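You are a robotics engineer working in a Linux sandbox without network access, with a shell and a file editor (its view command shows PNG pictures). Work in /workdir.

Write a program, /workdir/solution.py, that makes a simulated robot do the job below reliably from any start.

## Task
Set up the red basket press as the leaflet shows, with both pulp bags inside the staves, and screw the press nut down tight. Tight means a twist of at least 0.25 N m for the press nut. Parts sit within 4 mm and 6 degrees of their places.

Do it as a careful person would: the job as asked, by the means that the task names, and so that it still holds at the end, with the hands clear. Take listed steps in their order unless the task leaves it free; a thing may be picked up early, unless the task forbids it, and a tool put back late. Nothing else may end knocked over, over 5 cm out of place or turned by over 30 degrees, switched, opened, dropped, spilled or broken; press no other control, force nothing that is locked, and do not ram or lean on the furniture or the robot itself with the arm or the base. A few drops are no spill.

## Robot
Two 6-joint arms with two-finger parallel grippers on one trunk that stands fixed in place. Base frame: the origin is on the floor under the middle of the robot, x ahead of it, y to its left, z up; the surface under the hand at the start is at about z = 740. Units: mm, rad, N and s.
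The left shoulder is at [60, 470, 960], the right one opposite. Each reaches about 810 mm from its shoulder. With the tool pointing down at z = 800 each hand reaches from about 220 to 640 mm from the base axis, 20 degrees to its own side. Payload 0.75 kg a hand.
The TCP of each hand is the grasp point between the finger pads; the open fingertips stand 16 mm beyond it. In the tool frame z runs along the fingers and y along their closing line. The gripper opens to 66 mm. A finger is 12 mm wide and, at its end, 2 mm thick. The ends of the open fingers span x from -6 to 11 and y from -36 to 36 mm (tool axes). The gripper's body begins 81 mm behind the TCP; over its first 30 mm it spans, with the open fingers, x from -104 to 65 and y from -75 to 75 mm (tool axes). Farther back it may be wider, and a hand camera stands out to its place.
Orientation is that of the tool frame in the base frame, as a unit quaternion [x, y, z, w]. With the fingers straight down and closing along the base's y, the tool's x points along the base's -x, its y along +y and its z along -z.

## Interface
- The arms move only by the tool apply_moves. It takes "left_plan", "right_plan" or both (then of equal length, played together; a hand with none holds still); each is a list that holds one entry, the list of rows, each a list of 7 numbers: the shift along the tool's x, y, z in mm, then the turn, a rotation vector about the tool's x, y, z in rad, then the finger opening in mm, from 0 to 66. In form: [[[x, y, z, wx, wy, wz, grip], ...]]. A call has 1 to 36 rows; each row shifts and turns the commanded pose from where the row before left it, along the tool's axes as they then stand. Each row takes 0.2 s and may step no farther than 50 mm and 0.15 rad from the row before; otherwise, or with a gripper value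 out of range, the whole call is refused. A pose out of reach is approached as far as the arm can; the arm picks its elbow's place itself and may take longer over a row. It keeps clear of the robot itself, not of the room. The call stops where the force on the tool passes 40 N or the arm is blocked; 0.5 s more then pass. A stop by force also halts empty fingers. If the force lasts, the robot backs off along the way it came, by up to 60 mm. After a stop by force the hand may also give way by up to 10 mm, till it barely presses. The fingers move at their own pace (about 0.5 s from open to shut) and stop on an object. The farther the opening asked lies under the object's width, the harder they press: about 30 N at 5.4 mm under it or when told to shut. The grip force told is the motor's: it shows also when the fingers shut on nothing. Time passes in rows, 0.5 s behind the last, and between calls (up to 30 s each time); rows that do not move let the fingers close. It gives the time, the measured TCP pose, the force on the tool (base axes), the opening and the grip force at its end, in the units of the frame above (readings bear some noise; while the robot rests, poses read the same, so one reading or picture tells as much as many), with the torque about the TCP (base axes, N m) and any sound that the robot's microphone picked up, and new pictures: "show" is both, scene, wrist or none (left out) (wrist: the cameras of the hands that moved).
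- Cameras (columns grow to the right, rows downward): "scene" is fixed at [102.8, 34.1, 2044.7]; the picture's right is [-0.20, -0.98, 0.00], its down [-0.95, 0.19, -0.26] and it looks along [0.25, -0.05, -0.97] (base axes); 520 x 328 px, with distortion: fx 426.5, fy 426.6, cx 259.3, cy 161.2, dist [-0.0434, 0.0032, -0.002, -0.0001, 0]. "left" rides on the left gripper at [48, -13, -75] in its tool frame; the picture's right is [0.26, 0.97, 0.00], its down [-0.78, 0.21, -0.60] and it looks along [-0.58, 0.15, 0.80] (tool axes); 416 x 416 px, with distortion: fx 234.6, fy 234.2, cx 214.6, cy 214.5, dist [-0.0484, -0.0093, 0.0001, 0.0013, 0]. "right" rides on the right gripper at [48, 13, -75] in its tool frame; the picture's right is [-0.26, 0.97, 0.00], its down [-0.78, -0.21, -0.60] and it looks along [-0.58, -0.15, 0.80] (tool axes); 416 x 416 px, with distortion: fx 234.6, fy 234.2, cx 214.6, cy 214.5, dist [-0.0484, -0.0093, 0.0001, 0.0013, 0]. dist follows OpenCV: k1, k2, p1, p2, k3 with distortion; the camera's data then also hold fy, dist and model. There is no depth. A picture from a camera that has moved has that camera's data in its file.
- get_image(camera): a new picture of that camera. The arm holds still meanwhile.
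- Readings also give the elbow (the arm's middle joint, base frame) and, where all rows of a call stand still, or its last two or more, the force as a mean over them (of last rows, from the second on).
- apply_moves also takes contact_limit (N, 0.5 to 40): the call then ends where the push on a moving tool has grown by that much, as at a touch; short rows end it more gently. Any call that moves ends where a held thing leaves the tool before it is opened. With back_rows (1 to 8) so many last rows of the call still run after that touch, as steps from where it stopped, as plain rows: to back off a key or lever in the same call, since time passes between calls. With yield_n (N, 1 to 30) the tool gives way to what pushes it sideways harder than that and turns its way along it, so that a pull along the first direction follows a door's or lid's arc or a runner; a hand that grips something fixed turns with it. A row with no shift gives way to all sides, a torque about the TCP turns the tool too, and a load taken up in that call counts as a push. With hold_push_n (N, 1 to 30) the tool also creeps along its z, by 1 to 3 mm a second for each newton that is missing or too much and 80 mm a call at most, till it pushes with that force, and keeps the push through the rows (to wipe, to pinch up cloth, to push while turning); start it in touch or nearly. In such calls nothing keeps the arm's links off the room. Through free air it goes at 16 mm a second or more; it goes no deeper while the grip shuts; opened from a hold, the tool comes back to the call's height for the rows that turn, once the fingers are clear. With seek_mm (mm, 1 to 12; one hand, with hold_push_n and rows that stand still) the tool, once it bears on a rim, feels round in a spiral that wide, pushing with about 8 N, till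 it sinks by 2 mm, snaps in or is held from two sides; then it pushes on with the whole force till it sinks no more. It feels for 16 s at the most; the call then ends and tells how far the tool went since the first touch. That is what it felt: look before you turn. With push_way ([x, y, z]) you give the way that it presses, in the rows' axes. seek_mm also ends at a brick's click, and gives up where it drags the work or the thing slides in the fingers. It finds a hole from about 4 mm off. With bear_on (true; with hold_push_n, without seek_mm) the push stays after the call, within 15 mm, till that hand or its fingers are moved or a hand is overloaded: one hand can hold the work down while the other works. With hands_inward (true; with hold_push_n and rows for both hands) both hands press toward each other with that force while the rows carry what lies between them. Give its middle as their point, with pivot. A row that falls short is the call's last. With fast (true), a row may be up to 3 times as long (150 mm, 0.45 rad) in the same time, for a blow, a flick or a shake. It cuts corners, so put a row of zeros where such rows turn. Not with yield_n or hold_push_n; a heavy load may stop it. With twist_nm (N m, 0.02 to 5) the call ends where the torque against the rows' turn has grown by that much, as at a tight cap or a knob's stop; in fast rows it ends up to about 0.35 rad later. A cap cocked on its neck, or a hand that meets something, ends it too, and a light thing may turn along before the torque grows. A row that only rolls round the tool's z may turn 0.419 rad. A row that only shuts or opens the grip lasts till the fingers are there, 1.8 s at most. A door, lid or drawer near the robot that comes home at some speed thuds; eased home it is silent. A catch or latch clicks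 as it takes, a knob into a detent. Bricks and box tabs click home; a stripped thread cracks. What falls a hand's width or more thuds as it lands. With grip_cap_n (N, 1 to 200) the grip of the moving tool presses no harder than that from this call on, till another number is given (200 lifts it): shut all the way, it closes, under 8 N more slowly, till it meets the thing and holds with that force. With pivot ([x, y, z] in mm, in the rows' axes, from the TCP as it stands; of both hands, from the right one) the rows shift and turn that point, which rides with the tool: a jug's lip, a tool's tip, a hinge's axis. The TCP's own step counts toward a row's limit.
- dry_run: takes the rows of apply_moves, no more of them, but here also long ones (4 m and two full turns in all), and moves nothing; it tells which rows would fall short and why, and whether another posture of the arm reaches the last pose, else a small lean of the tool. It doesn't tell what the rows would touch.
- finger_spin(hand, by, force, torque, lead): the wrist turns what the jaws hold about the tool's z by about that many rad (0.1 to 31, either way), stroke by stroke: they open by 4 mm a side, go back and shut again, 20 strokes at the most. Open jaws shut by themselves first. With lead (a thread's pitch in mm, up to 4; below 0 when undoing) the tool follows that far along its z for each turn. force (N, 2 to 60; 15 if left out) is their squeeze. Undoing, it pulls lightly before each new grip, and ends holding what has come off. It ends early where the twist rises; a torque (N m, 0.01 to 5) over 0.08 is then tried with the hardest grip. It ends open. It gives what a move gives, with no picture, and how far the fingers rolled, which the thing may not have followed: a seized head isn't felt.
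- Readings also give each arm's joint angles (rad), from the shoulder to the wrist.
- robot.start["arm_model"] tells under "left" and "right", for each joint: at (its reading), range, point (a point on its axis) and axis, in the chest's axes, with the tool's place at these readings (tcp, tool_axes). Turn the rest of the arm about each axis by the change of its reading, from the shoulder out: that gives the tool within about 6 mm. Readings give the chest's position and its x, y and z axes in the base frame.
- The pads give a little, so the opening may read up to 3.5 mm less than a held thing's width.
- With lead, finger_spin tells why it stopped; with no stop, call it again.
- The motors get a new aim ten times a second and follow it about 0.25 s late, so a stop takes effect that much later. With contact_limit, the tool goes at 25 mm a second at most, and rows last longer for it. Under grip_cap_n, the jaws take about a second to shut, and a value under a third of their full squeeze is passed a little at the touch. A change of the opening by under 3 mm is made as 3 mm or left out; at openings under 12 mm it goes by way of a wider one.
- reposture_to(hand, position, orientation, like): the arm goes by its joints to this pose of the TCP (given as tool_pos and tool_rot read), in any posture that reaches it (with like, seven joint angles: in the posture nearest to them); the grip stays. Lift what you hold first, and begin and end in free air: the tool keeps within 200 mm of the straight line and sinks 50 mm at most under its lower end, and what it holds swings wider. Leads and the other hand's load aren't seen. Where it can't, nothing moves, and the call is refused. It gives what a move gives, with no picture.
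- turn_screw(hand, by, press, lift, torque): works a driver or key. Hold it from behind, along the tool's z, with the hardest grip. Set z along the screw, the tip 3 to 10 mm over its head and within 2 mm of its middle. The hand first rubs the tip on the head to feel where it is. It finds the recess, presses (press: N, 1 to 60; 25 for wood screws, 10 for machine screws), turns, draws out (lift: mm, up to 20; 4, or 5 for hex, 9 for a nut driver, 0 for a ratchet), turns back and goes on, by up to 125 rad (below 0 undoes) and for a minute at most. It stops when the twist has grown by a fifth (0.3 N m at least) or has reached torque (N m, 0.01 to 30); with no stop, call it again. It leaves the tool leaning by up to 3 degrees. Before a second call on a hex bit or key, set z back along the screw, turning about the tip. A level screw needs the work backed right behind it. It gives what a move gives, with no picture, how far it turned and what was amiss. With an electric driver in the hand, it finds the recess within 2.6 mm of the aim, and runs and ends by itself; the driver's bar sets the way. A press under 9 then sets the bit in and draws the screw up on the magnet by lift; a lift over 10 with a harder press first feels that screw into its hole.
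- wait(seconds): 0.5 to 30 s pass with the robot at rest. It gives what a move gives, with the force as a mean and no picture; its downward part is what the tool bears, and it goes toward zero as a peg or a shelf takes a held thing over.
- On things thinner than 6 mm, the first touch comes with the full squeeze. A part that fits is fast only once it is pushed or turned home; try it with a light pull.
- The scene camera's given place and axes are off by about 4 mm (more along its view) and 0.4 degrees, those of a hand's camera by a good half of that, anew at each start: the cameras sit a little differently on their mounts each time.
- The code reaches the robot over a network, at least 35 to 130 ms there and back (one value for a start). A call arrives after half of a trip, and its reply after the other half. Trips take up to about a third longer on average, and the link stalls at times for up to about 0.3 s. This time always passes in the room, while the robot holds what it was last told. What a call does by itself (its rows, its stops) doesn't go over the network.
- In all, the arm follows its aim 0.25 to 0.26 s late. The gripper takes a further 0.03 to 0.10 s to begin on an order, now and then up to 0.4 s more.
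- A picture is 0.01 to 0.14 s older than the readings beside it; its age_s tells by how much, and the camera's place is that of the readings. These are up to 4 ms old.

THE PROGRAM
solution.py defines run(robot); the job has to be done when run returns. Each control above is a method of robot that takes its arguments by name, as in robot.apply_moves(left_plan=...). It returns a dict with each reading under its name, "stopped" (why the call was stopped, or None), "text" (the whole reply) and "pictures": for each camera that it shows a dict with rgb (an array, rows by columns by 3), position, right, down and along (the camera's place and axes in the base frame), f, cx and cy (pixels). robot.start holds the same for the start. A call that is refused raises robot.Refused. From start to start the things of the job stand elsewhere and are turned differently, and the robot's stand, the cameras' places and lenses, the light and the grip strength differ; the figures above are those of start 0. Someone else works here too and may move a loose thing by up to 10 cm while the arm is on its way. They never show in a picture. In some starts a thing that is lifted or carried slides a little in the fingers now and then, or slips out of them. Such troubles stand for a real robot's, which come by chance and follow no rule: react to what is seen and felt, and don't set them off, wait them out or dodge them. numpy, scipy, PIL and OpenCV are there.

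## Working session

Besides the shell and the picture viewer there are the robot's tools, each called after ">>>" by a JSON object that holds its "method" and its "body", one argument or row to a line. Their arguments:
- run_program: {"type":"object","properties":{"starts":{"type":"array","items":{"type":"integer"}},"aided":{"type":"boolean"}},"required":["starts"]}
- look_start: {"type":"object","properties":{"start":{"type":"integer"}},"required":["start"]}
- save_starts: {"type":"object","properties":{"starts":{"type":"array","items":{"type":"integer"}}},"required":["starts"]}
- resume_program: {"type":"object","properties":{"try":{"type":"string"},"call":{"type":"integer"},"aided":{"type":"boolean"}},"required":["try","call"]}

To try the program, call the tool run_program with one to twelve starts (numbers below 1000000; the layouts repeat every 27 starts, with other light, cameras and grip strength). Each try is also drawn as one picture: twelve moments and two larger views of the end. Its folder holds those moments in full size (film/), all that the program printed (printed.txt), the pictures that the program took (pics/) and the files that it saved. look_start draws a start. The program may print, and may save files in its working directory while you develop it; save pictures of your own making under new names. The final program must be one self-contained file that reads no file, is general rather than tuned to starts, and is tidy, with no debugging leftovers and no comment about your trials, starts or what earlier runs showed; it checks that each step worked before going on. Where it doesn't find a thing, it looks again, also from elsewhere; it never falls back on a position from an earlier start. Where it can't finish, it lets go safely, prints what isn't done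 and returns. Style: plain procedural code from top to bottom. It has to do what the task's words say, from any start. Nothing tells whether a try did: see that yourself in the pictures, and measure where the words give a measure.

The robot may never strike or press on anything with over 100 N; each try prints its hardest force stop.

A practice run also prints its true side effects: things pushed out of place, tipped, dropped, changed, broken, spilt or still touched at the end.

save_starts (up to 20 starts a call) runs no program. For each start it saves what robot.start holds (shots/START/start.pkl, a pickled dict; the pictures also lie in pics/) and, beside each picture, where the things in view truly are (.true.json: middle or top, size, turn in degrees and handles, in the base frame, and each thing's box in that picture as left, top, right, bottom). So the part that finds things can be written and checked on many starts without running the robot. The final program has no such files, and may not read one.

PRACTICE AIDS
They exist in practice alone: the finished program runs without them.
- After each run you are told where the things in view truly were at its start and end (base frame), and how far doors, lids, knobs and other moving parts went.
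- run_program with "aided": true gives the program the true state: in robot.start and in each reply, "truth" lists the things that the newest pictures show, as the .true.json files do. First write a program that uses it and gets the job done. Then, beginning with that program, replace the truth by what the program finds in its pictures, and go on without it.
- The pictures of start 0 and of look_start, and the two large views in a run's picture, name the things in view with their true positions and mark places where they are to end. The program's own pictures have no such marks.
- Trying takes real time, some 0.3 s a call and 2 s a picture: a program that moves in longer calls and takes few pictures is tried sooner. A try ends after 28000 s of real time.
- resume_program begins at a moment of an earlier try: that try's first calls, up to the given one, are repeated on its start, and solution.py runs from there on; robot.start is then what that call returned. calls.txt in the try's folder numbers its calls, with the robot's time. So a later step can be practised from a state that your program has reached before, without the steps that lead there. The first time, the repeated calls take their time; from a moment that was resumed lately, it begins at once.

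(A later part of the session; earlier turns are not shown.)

```bash
cd /workdir; cat dev/src/3_vision.py
```

```text
# ---------------------------------------------------------------- what is believed, and how firmly

# A thing (or camera) has a pose in its parent's frame and six places in the covariance. An arm has twelve:
# the fixed offsets of its joint readings, and a slack that changes as it moves.
THINGS, ARMS, NOW = {}, {}, {}
JOINT_OFFSETS = np.array([1.2, 0.7, 0.7, 3.5, 2, 3.5]) * DEG
JOINT_SLACK = np.array([1, 1, 1.5, 3, 3, 3]) * 1e-3
SWELL = 0.32


def frame(name):
    """The pose of a hand, camera or thing, and how its twist depends on the filter's errors."""
    J = np.zeros((6, len(NOW['cov'])))
    if name == 'table':
        return np.eye(4), J
    if name in ARMS:
        arm = ARMS[name]
        q = arm['q'] + arm['offset'] + arm['slack']
        J[:, arm['at']] = np.tile(jacobian(name, q), 2)
        return forward(name, q), J
    thing = THINGS[name]
    T, J = frame(thing['parent'])
    J = adjoint(inverse(thing['T'])) @ J
    J[:, thing['at']] += np.eye(6)
    return T @ thing['T'], J


def where(name):
    if name == 'table':
        return np.eye(4)
    if name in ARMS:
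        return forward(name, ARMS[name]['q'] + ARMS[name]['offset'] + ARMS[name]['slack'])
    return where(THINGS[name]['parent']) @ THINGS[name]['T']


def new_places(sd):
    n = len(NOW['cov'])
    NOW['cov'] = np.pad(NOW['cov'], (0, len(sd)))
    NOW['cov'][n:, n:] = np.diag(np.square(sd))
    return slice(n, n + len(sd))


def spread(sd, about=np.eye(4)):
    """The covariance of a thing's twist, from deviations along the axes of a frame on it."""
    A = adjoint(about) * sd
    return A @ A.T


def put(name, parent, T, cov):
    """Believes afresh that the thing has this pose in its parent's frame."""
    if name not in THINGS:
        THINGS[name] = dict(kind=name.split()[0], at=new_places(np.zeros(6)))
    at = THINGS[name]['at']
    THINGS[name].update(parent=parent, T=T, lost=False)
    NOW['cov'][at, :] = NOW['cov'][:, at] = 0
    NOW['cov'][at, at] = cov


def forget(name):
    THINGS[name]['lost'] = True


def loosen(name, cov):
    at = THINGS[name]['at']
    NOW['cov'][at, at] += cov


def relabel(name, turn):
    """Takes another frame for a part, in which it looks the same."""
    at, A = THINGS[name]['at'], adjoint(inverse(turn))
    THINGS[name]['T'] = THINGS[name]['T'] @ turn
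    NOW['cov'][at, :] = A @ NOW['cov'][at, :]
    NOW['cov'][:, at] = NOW['cov'][:, at] @ A.T


def relative(name, to):
    """The pose of a thing in another frame, and how it depends on the filter's errors."""
    (T, J), (To, Jo) = frame(name), frame(to)
    T = inverse(To) @ T
    return T, J - adjoint(inverse(T)) @ Jo


def correct(H, information, pull, noise):
    """The Kalman step for evidence on the twist H x, given as information and gradient."""
    PH = NOW['cov'] @ H.T
    gain = inverse(np.eye(6) + information @ (H @ PH + noise))
    x = PH @ gain @ pull
    cov = NOW['cov'] - PH @ gain @ information @ PH.T
    NOW['cov'] = (cov + cov.T) / 2
    for arm in ARMS.values():
        arm['offset'] = arm['offset'] + x[arm['at']][:6]
        arm['slack'] = arm['slack'] + x[arm['at']][6:]
    for thing in THINGS.values():
        thing['T'] = thing['T'] @ from_twist(x[thing['at']])


def note_readings(reply):
    """Takes in the readings of a reply; the slack is forgotten as far as the arm has moved."""
    NOW['reply'] = reply
    for hand, arm in ARMS.items():
        q = solve_joints(hand, pose(Rotation.from_quat(reply[hand + '_tool_rot']).as_matrix(), reply[hand + '_tool_pos']))
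        kept = np.exp(-np.abs(q - arm['q']).max() / 0.6)
        at = slice(arm['at'].start + 6, arm['at'].stop)
        NOW['cov'][at, :] *= kept
        NOW['cov'][:, at] *= kept
        NOW['cov'][at, at] += np.diag(JOINT_SLACK ** 2 * (1 - kept ** 2))
        arm.update(q=q, slack=arm['slack'] * kept, gap=reply[hand + '_finger_gap'])


def camera_pose(picture):
    u, _, v = np.linalg.svd(np.array([picture['right'], picture['down'], picture['along']]).T)
    return pose(u @ v, picture['position'])


def begin_beliefs(start):
    THINGS.clear()
    NOW.update(cov=np.zeros((0, 0)), lens={})
    for hand in HANDS:
        ARMS[hand] = dict(at=new_places(np.r_[JOINT_OFFSETS, JOINT_SLACK]), q=np.zeros(6), offset=np.zeros(6), slack=np.zeros(6))
    note_readings(start)
    for name, picture in start['pictures'].items():
        parent = name if name in HANDS else 'table'
        sd = [2.5, 2.5, 4.5, 0.005, 0.005, 0.005] if name in HANDS else [4, 4, 9, 0.008, 0.008, 0.008]
        put('camera ' + name, parent, inverse(where(parent)) @ camera_pose(picture), spread(sd))
        NOW['lens'][name] = dict(picture, rgb=None, size=picture['rgb'].shape[1::-1])


def parts(but=()):
    return [name for name, thing in THINGS.items() if thing['kind'] in KINDS and not thing['lost'] and name not in but]


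def kind_of(name):
    return KINDS[name.split()[0]]


def children(name):
    return [child for child in parts() if THINGS[child]['parent'] == name]


def middle_of(name):
    return apply(where(name), kind_of(name)['middle'])


# ---------------------------------------------------------------- pictures and what they should show

def view_of(name, picture):
    """A picture with the camera's pose and the arms as they stand now."""
    rgb = picture['rgb'].astype(np.float32)
    return dict(picture, name=name, rgb=rgb, size=rgb.shape[1::-1], camera=where('camera ' + name), arms=arm_quads(),
                linear=cv2.GaussianBlur(((rgb + 8) / 263) ** 2.2, (0, 0), 0.5))


def pixels(lens, X):
    """Where points in the camera's frame show in its picture."""
    k1, k2, p1, p2, k3 = lens['dist']
    x, y = X[..., 0] / np.maximum(X[..., 2], 1), X[..., 1] / np.maximum(X[..., 2], 1)
    r2 = np.minimum(x * x + y * y, 2.2)
    g = 1 + r2 * (k1 + r2 * (k2 + r2 * k3))
    return np.stack([lens['f'] * (x * g + 2 * p1 * x * y + p2 * (r2 + 2 * x * x)) + lens['cx'],
                     lens['fy'] * (y * g + p1 * (r2 + 2 * y * y) + 2 * p2 * x * y) + lens['cy']], -1)


def in_picture(lens, uv, border=3):
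    return (uv > border).all(-1) & (uv < np.array(lens['size']) - 1 - border).all(-1)


def arm_quads(hands=HANDS):
    quads = []
    for hand in hands:
        arm = ARMS[hand]
        frames = link_poses(hand, arm['q'] + arm['offset'])
        quads += [apply(where(hand), hand_quads(arm['gap'])), apply(frames[0], box(-50, 50, -55, 55, -130, 30)),
                  apply(frames[1], box(-25, 60, -45, 45, -20, 325)), apply(frames[2], box(-30, 30, -45, 45, -25, 310))]
    return np.concatenate(quads)


def backdrop(view, but=()):
    """Faces and colours of the arms and of all known parts."""
    shapes = [(apply(where(name), kind_of(name)['mesh']['quads']), kind_of(name)['mesh']['colour']) for name in parts(but)]
    return [np.concatenate(a) for a in zip((view['arms'], np.tile(BLACK, (len(view['arms']), 1))), *shapes)]


def cast(eye, rays, quads, colours):
    """The distance and the colour that each ray meets."""
    V = quads - eye
    N = normals(quads)
    offset = (N * V[:, 0]).sum(1)
    axis = unit(rays.mean(0))
    centre = V.mean(1)
    width = np.arcsin(np.minimum(norm(V - centre[:, None], axis=2).max(1) / norm(centre, axis=1), 1))
    near = np.arccos(np.clip(unit(centre) @ axis, -1, 1)) < np.arccos(min((rays @ axis).min(), 1)) + width * (1 + (width > 1.5))
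    facing = np.flatnonzero((offset < 0) & near)
    distance = np.where(rays[:, 2] < -1e-3, (TABLE - eye[2]) / np.minimum(rays[:, 2], -1e-3), 5e3)
    face = np.full(len(rays), -1)
    walls, r = np.cross(np.roll(V[facing], -1, 1), V[facing]).astype(np.float32), rays.astype(np.float32)
    i, j = np.nonzero((r @ walls[:, 0].T >= 0) & (r @ walls[:, 2].T >= 0))
    hit = ((r[i] * walls[j, 1]).sum(1) >= 0) & ((r[i] * walls[j, 3]).sum(1) >= 0)
    i, j = i[hit], facing[j[hit]]
    far = offset[j] / np.minimum((rays[i] * N[j]).sum(1), -1e-9)
    order = np.argsort(-far)
    order = order[far[order] < distance[i[order]]]
    distance[i[order]], face[i[order]] = far[order], j[order]
    return distance, np.where(face[:, None] < 0, WOOD, colours[face])


def edge_samples(lens, shape, T, others, most=500, border=3):
    """Points on the edges of a mesh that the camera should see, with the step of colour across each."""
    eye = lens['camera'][:3, 3]
    local_eye = apply(inverse(T), eye)
    a, b = shape['ends'][:, 0], shape['ends'][:, 1]
    front = ((local_eye - a)[:, None] * shape['sides']).sum(2) > 0
    sight = (a + b) / 2 - local_eye
    length = norm(np.cross(b - a, unit(sight)), axis=1) / norm(sight, axis=1) * lens['f']
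    length *= np.where(shape['sharp'], front.any(1), front[:, 0] != front[:, 1])
    count = np.diff(np.r_[0, np.floor(np.cumsum(length) / max(2.5, length.sum() / most) + 0.5)]).astype(int)
    e = np.repeat(np.arange(len(a)), count)
    t = (np.arange(len(e)) - np.repeat(np.cumsum(count) - count, count) + 0.5) / count[e]
    points = a[e] + (b - a)[e] * t[:, None]
    seen = inverse(lens['camera']) @ T
    uv = pixels(lens, apply(seen, points))
    ok = in_picture(lens, uv, border) & (apply(seen, points)[:, 2] > 10)
    if ok.sum() < 6:
        return None
    e, points, uv = e[ok], points[ok], uv[ok]
    along = unit(b - a)[e]
    across = unit(pixels(lens, apply(seen, points + 0.2 * along)) - uv)[:, ::-1] * [-1, 1]
    side = unit(np.cross(points - local_eye, along))
    side *= np.sign(((pixels(lens, apply(seen, points + 0.2 * side)) - uv) * across).sum(1))[:, None]
    rays = np.concatenate([unit(points - local_eye) + side * k / lens['f'] for k in (-0.15, 0.15, -1.3, 1.3)]) @ T[:3, :3].T
    met, colour = cast(eye, unit(rays), np.r_[others[0], apply(T, shape['quads'])], np.r_[others[1], shape['colour']])
    met, colour = met.reshape(4, -1), np.log(colour.reshape(4, -1, 3) + 20)
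    step = colour[3] - colour[2]
    ok = ((met[:2].max(0) > norm(points - local_eye, axis=1) * 0.996 - 2.5) & (norm(step, axis=1) > 0.12)
          & (norm(colour[1] - colour[0] - step, axis=1) < 0.4))
    if ok.sum() < 6:
        return None
    points, uv = points[ok], uv[ok]
    moves = np.r_[np.eye(3)[:, None] + 0 * points, np.cross(np.eye(3)[:, None], points)]
    motion = np.moveaxis(pixels(lens, apply(seen, points + 1e-4 * moves)) - uv, 0, 2) / 1e-4
    swell = (pixels(lens, apply(seen, points + 0.1 * unit(shape['sides'][e[ok]].sum(1)))) - uv) / 0.1
    return dict(points=points, uv=uv, across=across[ok], step=unit(step[ok]), trust=shape['trust'][e[ok]], motion=motion,
                swell=swell, share=ok.sum() / count.sum())


def edge_peaks(view, samples, reach):
    """Offsets and strengths of the strongest edges across each sample."""
    offsets = np.arange(-reach - 0.5, reach + 0.51, 0.5)
    across = samples['across']
    profile = 0
    for k in (-1, 0, 1):
        at = ((samples['uv'] + k * across[:, ::-1] * [1, -1])[:, None] + offsets[:, None] * across[:, None]).astype(np.float32)
        profile = profile + cv2.remap(view['linear'], at[..., 0], at[..., 1], cv2.INTER_CUBIC, borderMode=cv2.BORDER_REPLICATE) / 3
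    mean = profile.mean(1, keepdims=True) + 0.02
    slope = (profile[:, 2:] - profile[:, :-2]) / mean / 2.2
    hue = slope - slope.mean(2, keepdims=True)
    strength = np.maximum((slope * samples['step'][:, None]).sum(2), norm(0.3 * slope + 1.3 * hue, axis=2))
    gain = (mean / (cv2.blur(profile, (9, 1))[:, 2:-2] + 0.02)).mean(2)
    a, b, c = strength[:, :-2], strength[:, 1:-1], strength[:, 2:]
    height = np.where((b >= a) & (b > c), b, 0) * gain
    best = np.arange(len(b))[:, None], np.argsort(-height, 1)[:, :4]
    return offsets[2:-2][best[1]] + 0.25 * (a - c)[best] / np.minimum((a - 2 * b + c)[best], -1e-9) * (height[best] > 0), height[best]


def gradients(view, blur):
    """The relative change of each colour along the columns and rows, with a blank border of 80 px."""
    if blur not in view:
        soft = cv2.GaussianBlur(view['rgb'], (0, 0), blur)
        g = np.stack(np.gradient(soft, axis=(1, 0)), 2) / (cv2.GaussianBlur(soft, (0, 0), 2) + 20)[:, :, None]
        view[blur] = np.pad(g.reshape(g.shape[:2] + (6,)) * np.float32(blur / 0.12), ((80, 80), (80, 80), (0, 0)))
    return view[blur]


def edge_filters(samples, keep):
    return (samples['across'][keep][:, :, None] * samples['step'][keep][:, None]).reshape(-1, 6).astype(np.float32)


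def coarse_twist(view, samples, cov):
    """The likeliest twist within the prior, by drawing ever closer round the best draws."""
    keep = slice(None, None, len(samples['uv']) // 150 + 1)
    motion, filters, trust = samples['motion'][keep], edge_filters(samples, keep), samples['trust'][keep]
    values, vectors = np.linalg.eigh(cov)
    root = vectors * np.sqrt(np.maximum(values, 0))
    motion = (motion @ root).astype(np.float32)
    reach = np.sqrt((motion ** 2).sum((1, 2)).mean())
    draws = RANDOM.normal(size=(int(np.clip(150 * reach, 300, 4000)), 6)) * 1.3
    width = min(reach / 3, 4.0)
    while True:
        G = gradients(view, 2.0 if width > 2 else 1.2)
        at = np.rint(samples['uv'][keep][..., None] + motion @ draws.T.astype(np.float32) + 80).astype(int)
        response = G[np.clip(at[:, 1], 0, G.shape[0] - 1), np.clip(at[:, 0], 0, G.shape[1] - 1)] @ filters[:, :, None]
        score = trust @ np.tanh(np.maximum(response[..., 0], 0)) / trust.sum() - 0.004 * (draws ** 2).sum(1)
        best = draws[np.argsort(-score)[:12]]
        if width < 0.7:
            return root @ best[0]
        flat = motion.reshape(-1, 6)
        steps = np.linalg.cholesky(inverse(flat.T @ flat / len(motion) / (0.6 * width) ** 2 + 2 * np.eye(6)))
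        draws = np.r_[best, np.repeat(best, 40, 0) + RANDOM.normal(size=(480, 6)) @ steps.T]
        width *= 0.65


def fit_edges(view, shape, T, cov, others):
    """Fits a mesh to the picture near the pose T. Gives the twist, the evidence and the match (0 to 1).
    A seventh unknown lets the mesh swell, so that its apparent thickness says little about its distance."""
    samples = edge_samples(view, shape, T, others)
    if samples is None:
        return None
    x = np.zeros(7)
    if np.einsum('nij,jk,nik->n', samples['motion'], cov, samples['motion']).mean() > 1.5 ** 2:
        x[:6] = coarse_twist(view, samples, cov)
    cov = block_diag(cov, SWELL ** 2)
    for reach, widths in ((5, (2, 1.5, 1.2, 1)), (3, (1, 0.8, 0.7, 0.7))):
        samples = edge_samples(view, shape, T @ from_twist(x[:6]), others, 900)
        if samples is None:
            return None
        offsets, heights = edge_peaks(view, samples, reach)
        J = np.einsum('ni,nij->nj', samples['across'], np.dstack([samples['motion'], samples['swell']]))
        offsets = offsets + (J[:, :6] @ x[:6])[:, None]
        merit = heights ** 2 / (heights ** 2 + 0.12 ** 2) * np.sqrt(heights / (heights.max(1, keepdims=True) + 1e-9))
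        for width in widths:
            like = merit * np.exp(-0.5 * ((offsets - (J @ x)[:, None]) / width) ** 2)
            total = like.sum(1)
            found = total / (total + 0.15)
            weight = found * samples['trust'] / width ** 2 / 3
            information, pull = J.T @ (J * weight[:, None]), J.T @ (weight * (like * offsets).sum(1) / (total + 1e-12))
            scaled = np.linalg.solve(np.eye(7) + information @ cov, pull)
            x = cov @ scaled
    shared = information[:6, 6] / (information[6, 6] + SWELL ** -2)
    trace_edges(samples, found, (like * offsets).sum(1) / (total + 1e-12) - J @ x, x)  #D
    return dict(twist=x[:6], information=information[:6, :6] - np.outer(shared, information[6, :6]), pull=pull[:6] - shared * pull[6],
                match=np.average(found, weights=samples['trust']), surprise=x @ scaled, count=len(found),
                share=samples['share'], uv=samples['uv'])


def shape_of(name):
    """The mesh to look for, and the parts in it: the rack is seen together with its staves."""
    if name != 'rack':
        return kind_of(name)['mesh'], [name]
    staves = [THINGS[s]['T'] for s in children(name)] if name in THINGS else RACK_SLOTS
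    return merged([(KINDS['rack']['mesh'], np.eye(4))] + [(KINDS['stave']['mesh'], T) for T in staves]), [name] + children(name)


def measure(view, name, doubt=0.0):
    """Fits a known part in a picture, allowing it this much further covariance, and changes no belief."""
    camera = 'camera ' + view['name']
    H = relative(name, camera)[1]
    shape, members = shape_of(name)
    noise = spread([0.1, 0.1, 0.1, 0.001, 0.001, 0.001])
    view.update(camera=where(camera), arms=arm_quads())
    fit = fit_edges(view, shape, where(name), H @ NOW['cov'] @ H.T + noise + doubt, backdrop(view, members))
    if fit is not None:
        # The bevels of a stave make its turn about its own axis hard to judge.
        bevels = spread([0, 0, 0, 0, 0, 0.1 * (name in STAVES and THINGS[name]['parent'] != 'table')])
        fit.update(name=name, H=H, doubt=doubt, noise=noise + bevels + np.diag((0.04 * fit['twist']) ** 2))
    trace_fit(view, name, fit)  #D
    return fit


def convincing(fit):
    if fit is None:
        return False
    least = 0.52 if fit['name'].split()[0] in ('stave', 'base', 'rack') or THINGS[fit['name']]['parent'] == 'base' else 0.56
    return fit['count'] >= 20 and fit['match'] > least + 0.1 * (fit['count'] < 40) and fit['surprise'] < 30


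def accept(fit):
    loosen(fit['name'], fit['doubt'])
    correct(fit['H'], fit['information'], fit['pull'], fit['noise'])


def observe(view, name, doubt=0.0):
    """Updates the beliefs from the part's edges, if they are where they should be."""
    fit = measure(view, name, doubt)
    if convincing(fit):
        accept(fit)
    return convincing(fit)
```

```bash
cd /workdir; cat dev/src/4_search.py dev/src/6_survey.py
```

```text
# ---------------------------------------------------------------- finding a part from scratch

WORKSPACE = (245, 790, -570, 450)
ON_TABLE = np.array([1, 1, 0.02, 2e-4, 2e-4, 0])
UPRIGHT = {'washer': shift(z=17)}
NOTHING = [np.zeros((0, 4, 3)), np.zeros((0, 3))]


def tones(rgb):
    """Brightness and two colour ratios, each scaled by how much it may vary on one material."""
    r, g, b = np.moveaxis(np.log(np.asarray(rgb, np.float32) + 12), -1, 0)
    return np.stack([g / 0.5, (r - g) / 0.16, (g - b) / 0.2], -1)


def balanced_tones(view):
    """The picture's tones, shifted so that the table has its usual ones."""
    if 'tones' not in view:
        x, y = combinations(np.arange(280, 700, 8.0), np.arange(-500, 500, 8.0))
        uv = pixels(view, apply(inverse(view['camera']), np.c_[x, y, np.full(len(x), TABLE)]))
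        u, v = uv[in_picture(view, uv)].astype(int).T
        seen = tones(view['rgb'])
        table = seen[v, u]
        table = table[np.abs(table - tones(WOOD))[:, 1:].max(1) < 1.6]
        view['tones'] = seen + (tones(WOOD) - np.median(table, 0) if len(table) > 50 else 0)
    return view['tones']


def colour_share(view, shape, T, others):
    """How well the mesh, and the table round it, explain the colours of the picture (0 to 1)."""
    eye = view['camera'][:3, 3]
    quads = apply(T, shape['quads'])
    area = norm(np.cross(quads[:, 2] - quads[:, 0], quads[:, 3] - quads[:, 1]), axis=1)
    area *= np.maximum((unit(eye - quads.mean(1)) * normals(quads)).sum(1), 0)
    points = np.einsum('nk,nkj->nj', RANDOM.dirichlet(np.ones(4), 200), quads[RANDOM.choice(len(quads), 200, p=area / area.sum())])
    low, high = quads.min((0, 1))[:2], quads.max((0, 1))[:2]
    points = np.r_[points, level((low + high) / 2 + circle(1, 40) * ((high - low) * 0.6 + 12), TABLE)]
    uv = pixels(view, apply(inverse(view['camera']), points))
    met, colour = cast(eye, unit(points - eye), np.r_[others[0], quads], np.r_[others[1], shape['colour']])
    ok = in_picture(view, uv) & (met > norm(points - eye, axis=1) - 1)
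    u, v = np.rint(uv[ok]).astype(int).T
    alike = np.exp(-0.25 * ((balanced_tones(view)[v, u] - tones(colour[ok])) ** 2).sum(1))
    own, round_it = np.split(alike, [ok[:200].sum()])
    return (0.1 + own.mean()) * min(1, (round_it.sum() + 2) / (len(round_it) + 2) / 0.5) if len(own) > 10 else 0.0


def edge_maps(view):
    """For each of 12 directions, how much the picture has an edge across it there or close by."""
    if 'maps' not in view:
        G = gradients(view, 0.9)[79:-79, 79:-79]
        maps = [norm(G[..., :3] * np.cos(a) + G[..., 3:] * np.sin(a), axis=2) for a in np.arange(12) * PI / 12]
        maps = [np.tanh(1.5 * np.maximum(m - 1.3 * maps[k - 6], 0)).astype(np.float32) for k, m in enumerate(maps)]
        view['maps'] = np.array([cv2.blur(cv2.dilate(m, np.ones((2, 2))), (2, 2), anchor=(0, 0)) for m in maps])
    return view['maps']


def covered(view, quads):
    """The pixels that these faces cover."""
    X = apply(inverse(view['camera']), quads)
    X = X[(X[..., 2].min(1) > 4) & ((normals(X) * X[:, 0]).sum(1) < 0)]
    mask = np.zeros(view['size'][::-1], np.uint8)
    for quad in np.clip(pixels(view, X), -3e3, 3e3).astype(np.int32):
        cv2.fillConvexPoly(mask, quad, 1)
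    return mask


def likely_poses(view, name, rest, area, count):
    """Poses on the table at which the part's edges would lie best on those of the picture."""
    kind, (shape, members) = kind_of(name), shape_of(name)
    hidden = np.pad(cv2.dilate(covered(view, backdrop(view, members + ['stand'])[0]), np.ones((3, 3))), 1, constant_values=1)
    maps = np.where(hidden, np.float32(0.15), edge_maps(view))
    period = kind['period'] if rest[2, 2] > 0.9 else 2 * PI
    yaws = {'base': [0], 'leaflet': [-0.26, 0.26], 'rack': [-0.52, 0, 0.52]}.get(name, np.arange(0, period or 0.1, PI / 6))
    middle = apply(rest, kind['middle']) * [1, 1, 0]
    centred = shift(*-middle) @ rest
    centre = [(area[0] + area[1]) / 2, (area[2] + area[3]) / 2, TABLE]
    step = np.clip(1.5 * min(norm(centre - view['camera'][:3, 3]), 1.3 * (view['camera'][2, 3] - TABLE)) / view['f'], 2, 5)
    turns = int(np.ceil(0.25 * kind['radius'] / step)) if period else 1
    xs, ys = [np.linspace(a, b, 2 * int(np.ceil((b - a) / step / 30)) + 1) for a, b in (area[:2], area[2:])]
    dx, dy, turn = combinations(*[np.arange(a[0] - a[1], a[1] - a[0], step) for a in (xs, ys)], ((np.arange(turns) + 0.5) / turns - 0.5) * PI / 6)
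    moves = np.c_[dx, dy, 0 * dx, 0 * dx, 0 * dx, turn].T.astype(np.float32)
    found = []
    for x, y, yaw in zip(*combinations(xs[1::2], ys[1::2], yaws)):
        T = shift(x, y, TABLE)
        samples = edge_samples(view, shape, T @ spin('z', yaw) @ centred, NOTHING, 60 if kind['radius'] < 60 else 200, border=-60)
        if samples is None:
            continue
        motion = samples['motion'] @ adjoint(inverse(spin('z', yaw) @ centred))
        at = (samples['uv'][..., None].astype(np.float32) + 1.5 + motion.astype(np.float32) @ moves).astype(np.int32)
        across = np.rint(np.arctan2(samples['across'][:, 1], samples['across'][:, 0]) * 12 / PI).astype(int) % 12
        score = samples['trust'] @ maps[across[:, None], np.clip(at[:, 1], 0, maps.shape[1] - 1), np.clip(at[:, 0], 0, maps.shape[2] - 1)]
        for _ in range(2):
            k = score.argmax()
            found.append((score[k] / samples['trust'].sum(), x + dx[k], y + dy[k], yaw + turn[k]))
            score[np.hypot(dx - dx[k], dy - dy[k]) < 25] = 0
    chosen = []
    for entry in sorted(found, reverse=True):
        if len(chosen) < count and sum(np.hypot(entry[1] - c[1], entry[2] - c[2]) < 25 for c in chosen) < 2:
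            chosen.append(entry)
    return [shift(x, y, TABLE) @ spin('z', yaw) @ centred for _, x, y, yaw in chosen]


def table_spread(name, T, sd, turn):
    """The covariance of a part that can only slide and turn on the table."""
    about = inverse(T) @ shift(*apply(T, kind_of(name)['middle']))
    return spread(ON_TABLE * sd + [0, 0, 0, 0, 0, turn * (kind_of(name)['period'] > 0)], about)


def search(views, name, area=WORKSPACE, rests=None, count=8):
    """The place in the area that the pictures together favour for the part: (merit, pose), or (0, None)."""
    shape, members = shape_of(name)
    others = [backdrop(view, members + ['stand']) for view in views]
    best = 0, None
    for first in views:
        for T in [T for rest in rests or [UPRIGHT.get(name, np.eye(4))] for T in likely_poses(first, name, rest, area, count)]:
            if clearance(apply(T, [kind_of(name)['middle']]), members + ['stand'])[0] < 2:
                continue
            merits, weights = [0], [0.25]
            for view, rest_of_scene in sorted(zip(views, others), key=lambda pair: pair[0] is not first):
                fit = fit_edges(view, shape, T, table_spread(name, T, 3.5, 0.06), rest_of_scene)
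                if fit is not None:
                    fitted = T @ from_twist(fit['twist'])
                    merits.append((fit['match'] - 0.4) * colour_share(view, shape, fitted, rest_of_scene) ** 0.5)
                    weights.append(np.sqrt(min(fit['count'], 120) / 60) * min(1, fit['share'] / 0.4))
                    T = fitted if view is first else T
                    trace_search(view, name, fitted, fit, merits[-1])  #D
                if view is first and merits[-1] < 0.07:
                    break
            if np.average(merits, weights=weights) > best[0]:
                best = np.average(merits, weights=weights), T
    return best


# ---------------------------------------------------------------- the survey

STAVES = [f'stave {k}' for k in range(12)]
BAGS = ['bag 0', 'bag 1']
LOOSE = ['hoop', 'plate', *BAGS, 'nut', 'washer', 'block']


def patch(x, y, radius, z=TABLE + 20):
    return level(np.r_[circle(radius, 8), [[0, 0]]] + [x, y], z)


def by_nearness(point):
    return sorted(HANDS, key=lambda hand: norm(point[:2] - SHOULDER[hand][:2]))


def find(views, name, area=WORKSPACE, rests=None):
    """Searches the pictures for a part and, if it is there, believes it."""
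    merit, T = search(views, name, area, rests)
    log('  find', name, round(merit, 2), T if T is None else (T[:3, 3].round(), round(yaw_of(T) / DEG)))  #D
    if merit < {'nut': 0.12, 'washer': 0.12, 'bag': 0.22}.get(name.split()[0], 0.16) + 0.03 * (len(views) == 1):
        return False
    fresh = name not in THINGS
    put(name, 'table', T, table_spread(name, T, 12, 0.06))
    if name == 'rack' and fresh:
        for stave, slot in zip(STAVES, RACK_SLOTS):
            put(stave, 'rack', slot, spread([0.3, 0.3, 0.1, 0.003, 0.003, 0.01]))
    if name == 'washer':
        put('stand', 'table', T @ inverse(UPRIGHT[name]), table_spread('stand', T, 3, 0))
    return True


def inspect(name, doubt=0.0):
    """Looks at a part from close by, with one hand's camera and then with the other's, till it is seen where it should be."""
    points = apply(where(name), kind_of(name)['points'][::len(kind_of(name)['points']) // 20])
    for hand in by_nearness(middle_of(name)):
        view = look_at(hand, points, 190, but=[name])
        if view and observe(view, name, doubt):
            return True
    return False


def close_views(area):
    """Pictures from the hands' cameras that together cover the area."""
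    xs, ys = [np.linspace(a, b, 2 * int(np.ceil((b - a) / 280)) + 1)[1::2] for a, b in (area[:2], area[2:])]
    for y, x in zip(*combinations(ys, xs)):
        view = look_at(by_nearness(np.array([x, y]))[0], patch(x, y, 130), 350, (0, -0.1, 0), parts())
        if view:
            yield view, (x - 150, x + 150, y - 150, y + 150)


def locate(name, areas=(WORKSPACE,)):
    """Looks for a part, in one area after the other, from above and from the hands."""
    for area in areas:
        for hand in HANDS:
            park(hand)
        scene = look('scene')
        for view, part in close_views(area):
            if find([view, scene], name, part) or find([view], name, part):
                return
    raise Trouble(f'the {name} was not found')


def survey():
    """Finds the parts and calibrates both arms on the base."""
    for hand in HANDS:
        park(hand)
    scene = look('scene')
    for name, area in (('leaflet', (650, 900, -400, 200)), ('base', WORKSPACE), ('rack', WORKSPACE)):
        if find([scene], name, area):
            observe(scene, name)
        else:
            locate(name, [area])
    for hand in HANDS:
        views = [look_at(hand, patch(*where('base')[:2, 3], 90, TABLE + 50), distance, wish, ['base'])
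                 for distance, wish in ((380, (0, 0.2, 0)), (300, (0.7, 0.5, -0.8)), (260, (-0.7, 0.6, 0.8)))]
        require(any(view and 'base' in view['bearings'] for view in views), f'the {hand} camera does not see the base')
        park(hand)
    views = [look_at(hand, patch(x, y, 150), 400, (0, -0.1, 0), parts())
             for hand, x, y in (('right', 380, -130), ('right', 400, -400), ('right', 630, -380), ('left', 400, 150))]
    for hand in HANDS:
        park(hand)
    views = [view for view in [look('scene'), *views] if view]
    for name in [name for name in LOOSE if not find(views, name)]:
        locate(name)
    NOW['unknown up to'] = 0
```

```bash
cd /workdir; cat dev/src/5_motion.py
```

```text
# ---------------------------------------------------------------- clearance

ROBOT_STAND = dict(solids=[slab(-500, 195, -700, 700, 0, 860)])
for entry in KINDS.values():
    entry['points'] = surface_points(entry['mesh']['quads'], max(10, entry['radius'] / 8))


def distance_to(kind, points):
    """The signed distance from points in a part's own frame to its solids."""
    nearest = np.full(len(points), np.inf)
    for low, high, inner, outer, lean in kind['solids']:
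        p = apply(spin('y', -lean), points) if lean else points
        r = np.hypot(p[:, 0], p[:, 1])
        d = np.c_[np.maximum(low - p, p - high), np.maximum(r - outer, inner - r)]
        nearest = np.minimum(nearest, norm(np.maximum(d, 0), axis=1) + np.minimum(d.max(1), 0))
    return nearest


def clearance(points, but=(), reach=70.0):
    """The distance from each point to the table, the robot's stand or the nearest part, up to reach."""
    nearest = np.full(len(points), reach)
    if 'table' not in but:
        nearest = np.minimum(np.minimum(points[:, 2] - TABLE, reach), distance_to(ROBOT_STAND, points))
    for name in parts(but):
        kind, T = kind_of(name), where(name)
        offset = points - apply(T, kind['middle'])
        near = np.flatnonzero(np.einsum('ij,ij->i', offset, offset) < (kind['radius'] + reach) ** 2)
        if len(near):
            nearest[near] = np.minimum(nearest[near], distance_to(kind, apply(inverse(T), points[near])))
    return nearest


def held_by(hand):
    return next(iter(children(hand)), None)


def true_joints(hand):
    return ARMS[hand]['q'] + ARMS[hand]['offset'] + ARMS[hand]['slack']


def joints_for(hand, T):
    """The joint readings at which the TCP truly has these poses."""
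    return solve_joints(hand, T) - ARMS[hand]['offset'] - ARMS[hand]['slack']


def reachable(hand, T):
    return (joint_room(joints_for(hand, T)) > 0) & (solve_joints(hand, T)[..., 2] > LOWEST[2])


def arm_balls(hand, q):
    """Rough balls over the whole arm for these joint readings: centres and radii."""
    frames = link_poses(hand, q + ARMS[hand]['offset'])
    gap = ARMS[hand]['gap'] / 2
    tool = np.r_[HAND_BALLS, [CAMERA_BALL[hand]], [[6, s * (gap + y), z, r] for s in (1, -1) for y, z, r in
                                                  ((2, 8, 10), (6, -10, 14), (12, -32, 20), (16, -58, 26))]]
    links = [(frames[1], np.array([[0, 0, z, 55.0] for z in (0, 100, 200)])),
             (frames[2], np.array([[0, 0, z, 48.0] for z in (0, 60, 120, 180, 240, 290)])), (frames[6], tool)]
    return np.concatenate([apply(F, b[:, :3]) for F, b in links], -2), np.concatenate([b[:, 3] for _, b in links])


def hand_room(hand, T, gap, but=()):
    """The clearance of the hand at each of these poses."""
    centres, radii = hand_balls(hand, gap)
    return (clearance(apply(T, centres).reshape(-1, 3), but).reshape(len(T), len(radii)) - radii).min(1)


def arm_room(hand, q, but=()):
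    """The clearance of the arm and its load from the parts, the stand and the other arm."""
    load = held_by(hand)
    but = (*but, load)
    T = forward(hand, q + ARMS[hand]['offset'] + ARMS[hand]['slack'])
    centres, radii = arm_balls(hand, q)
    room = np.minimum(hand_room(hand, T, ARMS[hand]['gap'], but),
                      (clearance(centres[:, 3:9].reshape(-1, 3), but, 90).reshape(len(q), -1) - radii[3:9]).min(1))
    if load:
        points = apply(T @ THINGS[load]['T'], kind_of(load)['points'])
        room = np.minimum(room, clearance(points.reshape(-1, 3), but).reshape(len(q), -1).min(1))
        few = points[:, ::len(points[0]) // 16]
        centres, radii = np.concatenate([centres, few], 1), np.r_[radii, np.full(few.shape[1], 8)]
    if OTHER[hand] not in but:
        others, sizes = arm_balls(OTHER[hand], ARMS[OTHER[hand]]['q'])
        room = np.minimum(room, (norm(centres[:, :, None] - others, axis=3) - radii[:, None] - sizes).min((1, 2)) - 8)
    return np.minimum(room, (centres[:, 9:, 2] - radii[9:]).min(1) - NOW['unknown up to'])


# ---------------------------------------------------------------- moving an arm

# Roughly how many mm a turn of each joint moves the hand.
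LEVERS = np.array([600, 600, 450, 200, 250, 120])
RUN_UP = np.array([3, 6, 6, 6, 4, 8]) * 1e-3


def play(q):
    """How far each joint stops short of its aim, because of its friction."""
    reach = UPPER_ARM * np.sin(q[1] + CROOK) + FOREARM * np.sin(q[1] + q[2])
    return np.array([3.5, min(1.5 + 0.024 * reach, 13), 9, 2.5, 2.3, 5]) * 1e-3


def send(hand, aims, grip, **options):
    """Sends joint aims as rows and gives the reply."""
    arm = ARMS[hand]
    rows = []
    for aim in aims:
        step = to_twist(inverse(forward(hand, arm['aim'])) @ forward(hand, aim))
        pieces = int(max(norm(step[:3]) / 48, norm(step[3:]) / 0.145) * 1.02) + 1
        poses = forward(hand, np.linspace(arm['aim'], aim, pieces + 1))
        rows += [[*map(float, to_twist(inverse(a) @ b)), float(np.clip(grip, 0, 66))] for a, b in zip(poses, poses[1:])]
        arm.update(aim=aim, grip=grip)
    for first in range(0, len(rows), 36):
        reply = NOW['robot'].apply_moves(**{hand + '_plan': [rows[first:first + 36]]}, **options)
        note_readings(reply)
        trace_move(hand, rows, options, reply)  #D
        if reply['stopped']:
            arm['aim'] = arm['q']
            break
    return reply


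def move(hand, aims, grip=None, **options):
    stopped = send(hand, aims, ARMS[hand]['grip'] if grip is None else grip, **options)['stopped']
    require(options or not stopped, f'the {hand} arm was stopped ({stopped})')


def follow(hand, path, step=36.0, grip=None, **options):
    """Leads the arm through these joint readings, aiming past each by the play; the last step is eased."""
    arm = ARMS[hand]
    start = q = arm['q']
    arm['sense'] = None
    lag, aims = arm['aim'] - q, []
    for goal in path:
        change = goal - q
        lag = np.where(np.abs(change) > 5e-4, np.sign(change) * play(goal), np.clip(lag, -play(goal), play(goal)) - change)
        poses = forward(hand, np.linspace(q, goal, 6))
        length = sum(max(norm(v[:3]), norm(v[3:]) * 300) for v in map(to_twist, inverse(poses[:-1]) @ poses[1:]))
        aims += list(np.linspace(q, goal, int(length / step) + 2)[1:] + lag)
        q = goal
    if length > 8:
        aims[-1:] = [aims[-1] - change * f * min(1, step / length) for f in (0.5, 0.2, 0)]
    move(hand, aims, grip, **options)
    dragged = (step <= 15) & ((arm['q'] - start) * change > 0) & (np.abs(arm['q'] - start) > 2e-3)
    arm['aim'] = arm['q'] + np.where(dragged, lag, np.clip(arm['aim'] - arm['q'], -play(q), play(q)))


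def straight_way(hand, T, step):
    """Joint readings, about this far apart, that take the TCP in a straight line to T."""
    start = where(hand)
    v = to_twist(inverse(start) @ T)
    n = int(max(norm(v[:3]), norm(v[3:]) * 150) / step) + 1
    return joints_for(hand, np.array([start @ from_twist(v * t) for t in np.arange(1, n + 1) / n]))


def glide(hand, T, step=12.0):
    follow(hand, straight_way(hand, T, 15), step)


def miss_of(hand, T, point=PAD):
    return apply(T, point) - apply(where(hand), point)


def settle(hand, T, point=PAD, within=1.5, tries=3):
    """Puts a point of the tool frame where the pose T has it. The hand comes from just above, every joint from the
    same side each time, so that the miss repeats and can be taken off the aim."""
    arm = ARMS[hand]
    path = joints_for(hand, shift(z=np.linspace(8, 0, 4)) @ T)
    lag = arm['aim'] - arm['q']
    if arm['sense'] is None:
        arm['sense'] = np.where(path[-1] >= path[-2], 1, -1)
        lag = arm['sense'] * play(path[-1])
    back = path[0] - arm['sense'] * (2 * play(path[0]) + np.maximum(RUN_UP - arm['sense'] * (path[-1] - path[0]), 0))
    for attempt in range(tries):
        move(hand, np.r_[[back, back], path, path[-1:]] + lag)
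        log('   settle', hand, attempt, miss_of(hand, T, point))  #D
        if norm(miss_of(hand, T, point) * [1, 1, 0.4]) < within and norm(to_twist(inverse(T) @ where(hand))[3:]) < 0.02:
            break
        most = play(path[-1]) + 0.012
        lag = np.clip(lag + (1.0 if attempt == 0 else 0.7) * (path[-1] - arm['q']), -most, most)


def descend(hand, T, step=3.0):
    """Carries the descent on to T, the joints lagging as they do now."""
    path = straight_way(hand, T, step)
    move(hand, np.r_[path, path[-1:]] + ARMS[hand]['aim'] - ARMS[hand]['q'])


def stir(hand, point, radius, centre):
    """Circles a point of the tool frame round the upright through a centre, using only the joints that have little friction."""
    J = jacobian(hand, true_joints(hand))
    J = where(hand)[:3, :3] @ (J[:3] + np.cross(J[3:].T, point).T)
    ease = np.array([0.3, 0, 0, 1, 1, 1])
    turns = (J * ease).T @ inverse((J * ease) @ J.T + 60 ** 2 * np.eye(3))
    back = np.clip(centre - apply(where(hand), point), -3, 3)[:2]
    move(hand, ARMS[hand]['aim'] + level(back + np.r_[np.tile(circle(radius, 6), (2, 1)), np.zeros((2, 2))], 0) @ turns.T)


def set_grip(hand, opening, **options):
    return send(hand, [ARMS[hand]['aim']] * 2, opening, **options)


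def leg_cost(hand, a, b, ends, but):
    """The length of a straight leg in joint space, with a toll where it passes close; infinite if it touches.
    Near the ends of the route, given with their clearances, less room is asked for."""
    q = np.linspace(a, b, int(np.abs(b - a) @ LEVERS / 22) + 2)
    room = arm_room(hand, q, but)
    possible = np.min([clear + np.abs(q - end) @ LEVERS / 9 for end, clear in ends], 0)
    if (room < np.minimum(possible - 3, 10)).any():
        return np.inf
    return len(q) + 3 + np.maximum(np.minimum(possible, 28) - room, 0).sum()


def displaced(hand, q, back, side, up):
    """The postures with the hand moved so far toward its shoulder, sideways and up."""
    away = apply(spin('z', q[:, 0]), np.c_[-back, side, up][:, None])[:, 0]
    return np.clip(solve_joints(hand, shift(*away.T) @ forward(hand, q)), LOWEST, HIGHEST)


def waypoints(hand, start, goal, count, but):
    """Clear postures over the two ends of a way or, given a count, at random above and beside it."""
    if count:
        between = start + (goal - start) * np.clip(RANDOM.uniform(-0.7, 1.7, (count, 1)), 0, 1)
        q = displaced(hand, between, *RANDOM.uniform([-0.3, -0.6, 0], [1, 0.6, 1], (count, 3)).T * RANDOM.uniform(60, 100 + count, count))
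    else:
        q = displaced(hand, np.repeat([start, goal], 5, 0), *np.tile([[0, 0, 0, 50, 90], [0] * 5, [45, 90, 140, 90, 180]], 2))
    return q[arm_room(hand, q, but) > 15]


def plan_route(hand, goal, but=()):
    """Joint readings that lead clear of everything to the goal, by a roadmap whose legs are checked as needed."""
    nodes, checked, best = np.array([ARMS[hand]['q'], goal]), {}, (np.inf, None)
    ends = list(zip(nodes, arm_room(hand, nodes, but)))
    for count in (0, 40, 120, 250) if ends[1][1] > 0 else ():
        nodes = np.r_[nodes, waypoints(hand, *nodes[:2], count, but)]
        costs = np.abs(nodes[:, None] - nodes) @ LEVERS / 22 + 4
        for _ in range(30 + count // 2):
            blocked = np.bincount([i for (i, j), cost in checked.items() if cost == np.inf], minlength=len(nodes))
            guessed = costs + np.add.outer(blocked, blocked) * (1 + count // 100)
            for leg, cost in checked.items():
                guessed[leg] = cost
            total, before = dijkstra(guessed, indices=0, return_predecessors=True)
            if total[1] >= 0.7 * best[0] - 10:
                break
            route = [1]
            while route[0]:
                route.insert(0, before[route[0]])
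            for i, j in zip(route, route[1:]):
                if (i, j) not in checked:
                    checked[i, j] = checked[j, i] = leg_cost(hand, nodes[i], nodes[j], ends, but)
            best = min(best, (sum(checked[leg] for leg in zip(route, route[1:])), list(nodes[route[1:]])), key=lambda b: b[0])
        if best[0] < 120 + 30 * count + np.abs(goal - nodes[0]) @ LEVERS / 22:
            break
    return best[1]


def travel(hand, goal, but=(), grip=None):
    """Takes the arm by a clear route to these joint readings, parking the other arm if that is in the way."""
    route = plan_route(hand, goal, but)
    if route is None and not parked(OTHER[hand]):
        park(OTHER[hand])
        route = plan_route(hand, goal, but)
    log('  travel', hand, route and len(route), goal)  #D
    require(route, f'the {hand} arm has no clear way')
    follow(hand, route, grip=grip)


def withdraw(hand):
    """Draws a hand that is close to something straight up or, if that is freer, back along its fingers."""
    distances, choices = np.arange(0, 131, 10.0), []
    for way in [shift(z=distances) @ where(hand)] + [where(hand) @ shift(z=-distances)] * (held_by(hand) is None):
        way = way[np.cumprod(reachable(hand, way) | (distances == 0)) > 0]
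        room = arm_room(hand, joints_for(hand, way))
        last = np.argmax(room > 15) if room.max() > 15 else len(way) - 1
        choices.append((np.maximum(15 - room[:last + 1], 0).sum() + 100 * (room[last] < 15), last, way[last]))
    _, last, T = min(choices, key=lambda choice: choice[0])
    if last:
        glide(hand, T)


def parking(hand):
    side = 1 if hand == 'left' else -1
    return solve_joints(hand, shift(300, 500 * side, 1090) @ pointing(0.1 * side, 0.2))


def parked(hand):
    return np.abs(ARMS[hand]['q'] - parking(hand)).max() < 0.1


def park(hand):
    route = None if parked(hand) else plan_route(hand, parking(hand))
    if route:
        follow(hand, route)


# ---------------------------------------------------------------- looking

def look(camera):
    """A new picture; the camera takes its bearings from the parts that stand firm."""
    view = view_of(camera, NOW['robot'].get_image(camera=camera)['pictures'][camera])
    firm = [name for name in ('base', 'rack') if name in parts()] + [name for name in ('hoop', 'plate') if name in children('base')]
    view['bearings'] = [name for name in firm if observe(view, name)]
    return dict(view, camera=where('camera ' + camera))


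def in_plain_view(hand, T, points, scenery):
    """The share of these points that the hand's camera would see with the TCP at T."""
    camera, load = T @ THINGS['camera ' + hand]['T'], held_by(hand)
    quads = np.concatenate([scenery, apply(T, hand_quads(ARMS[hand]['gap']))]
                           + ([apply(T @ THINGS[load]['T'], kind_of(load)['mesh']['quads'])] if load else []))
    sight = points - camera[:3, 3]
    clear = cast(camera[:3, 3], unit(sight), quads, quads[:, 0])[0] > norm(sight, axis=1) - 6
    return (clear & in_picture(NOW['lens'][hand], pixels(NOW['lens'][hand], apply(inverse(camera), points)), 15)).mean()


def viewpoints(hand, points, distance, wish, but, doubt):
    """Joints from which the hand's camera sees the points, the best first: near the wished (heading, tilt, roll) or
    else near by, and across the direction in which their place is most in doubt."""
    target, n = points.mean(0), 2500
    angles = RANDOM.uniform([-1.4, -0.35, -1.2], [1.4, 1.15, 1.2], (n, 3))
    ahead = np.arctan2(*(target - SHOULDER[hand])[1::-1])
    R = pointing(ahead + angles[:, 0], angles[:, 1]) @ spin('z', angles[:, 2])
    far = distance * RANDOM.uniform(0.85, 1.7, n)
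    rays = unit(np.c_[RANDOM.uniform(-0.2, 0.2, n), RANDOM.uniform(-0.55, -0.1, n), np.ones(n)]) * far[:, None]
    T = shift(*(target - np.einsum('nij,nj->ni', R[:, :3, :3], apply(THINGS['camera ' + hand]['T'], rays))).T) @ R
    q = joints_for(hand, T)
    cost = 4 * (far / distance - 1) + (np.abs(q - ARMS[hand]['q']) @ [2, 1, 1, 0.5, 0.7, 0.3] if wish is None else 3 * norm(angles - wish, axis=1))
    if doubt is not None:
        sight = unit(target - (T @ THINGS['camera ' + hand]['T'])[:, :3, 3])
        left = inverse(inverse(doubt) + (np.eye(3) - sight[:, :, None] * sight[:, None]) / (far[:, None, None] / 500) ** 2)
        cost += 15 * np.sqrt(left[:, 0, 0] + left[:, 1, 1])
    order = np.flatnonzero(reachable(hand, T))
    order, clear = order[np.argsort(cost[order])], []
    for chunk in np.split(order, range(200, len(order), 200)) if len(order) else ():
        clear += list(chunk[arm_room(hand, q[chunk]) > 26]) if len(clear) < 60 else []
    scenery, best = backdrop(dict(arms=arm_quads([OTHER[hand]])), (*but, held_by(hand)))[0], []
    for k in clear[:80]:
        if cost[k] < min(best, default=(np.inf,))[0] or len(best) < 3:
            best.append((cost[k] + 15 * (1 - in_plain_view(hand, T[k], points, scenery)), k))
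    return [q[k] for _, k in sorted(best)[:3]]


def look_at(hand, points, distance, wish=None, but=(), doubt=None):
    """Brings the hand's camera to bear on the points and takes a picture; None if there is no way to such a place."""
    for q in viewpoints(hand, np.array(points, float), distance, wish, but, doubt):
        route = plan_route(hand, q)
        if route:
            follow(hand, route)
            return look(hand)
    return None
```

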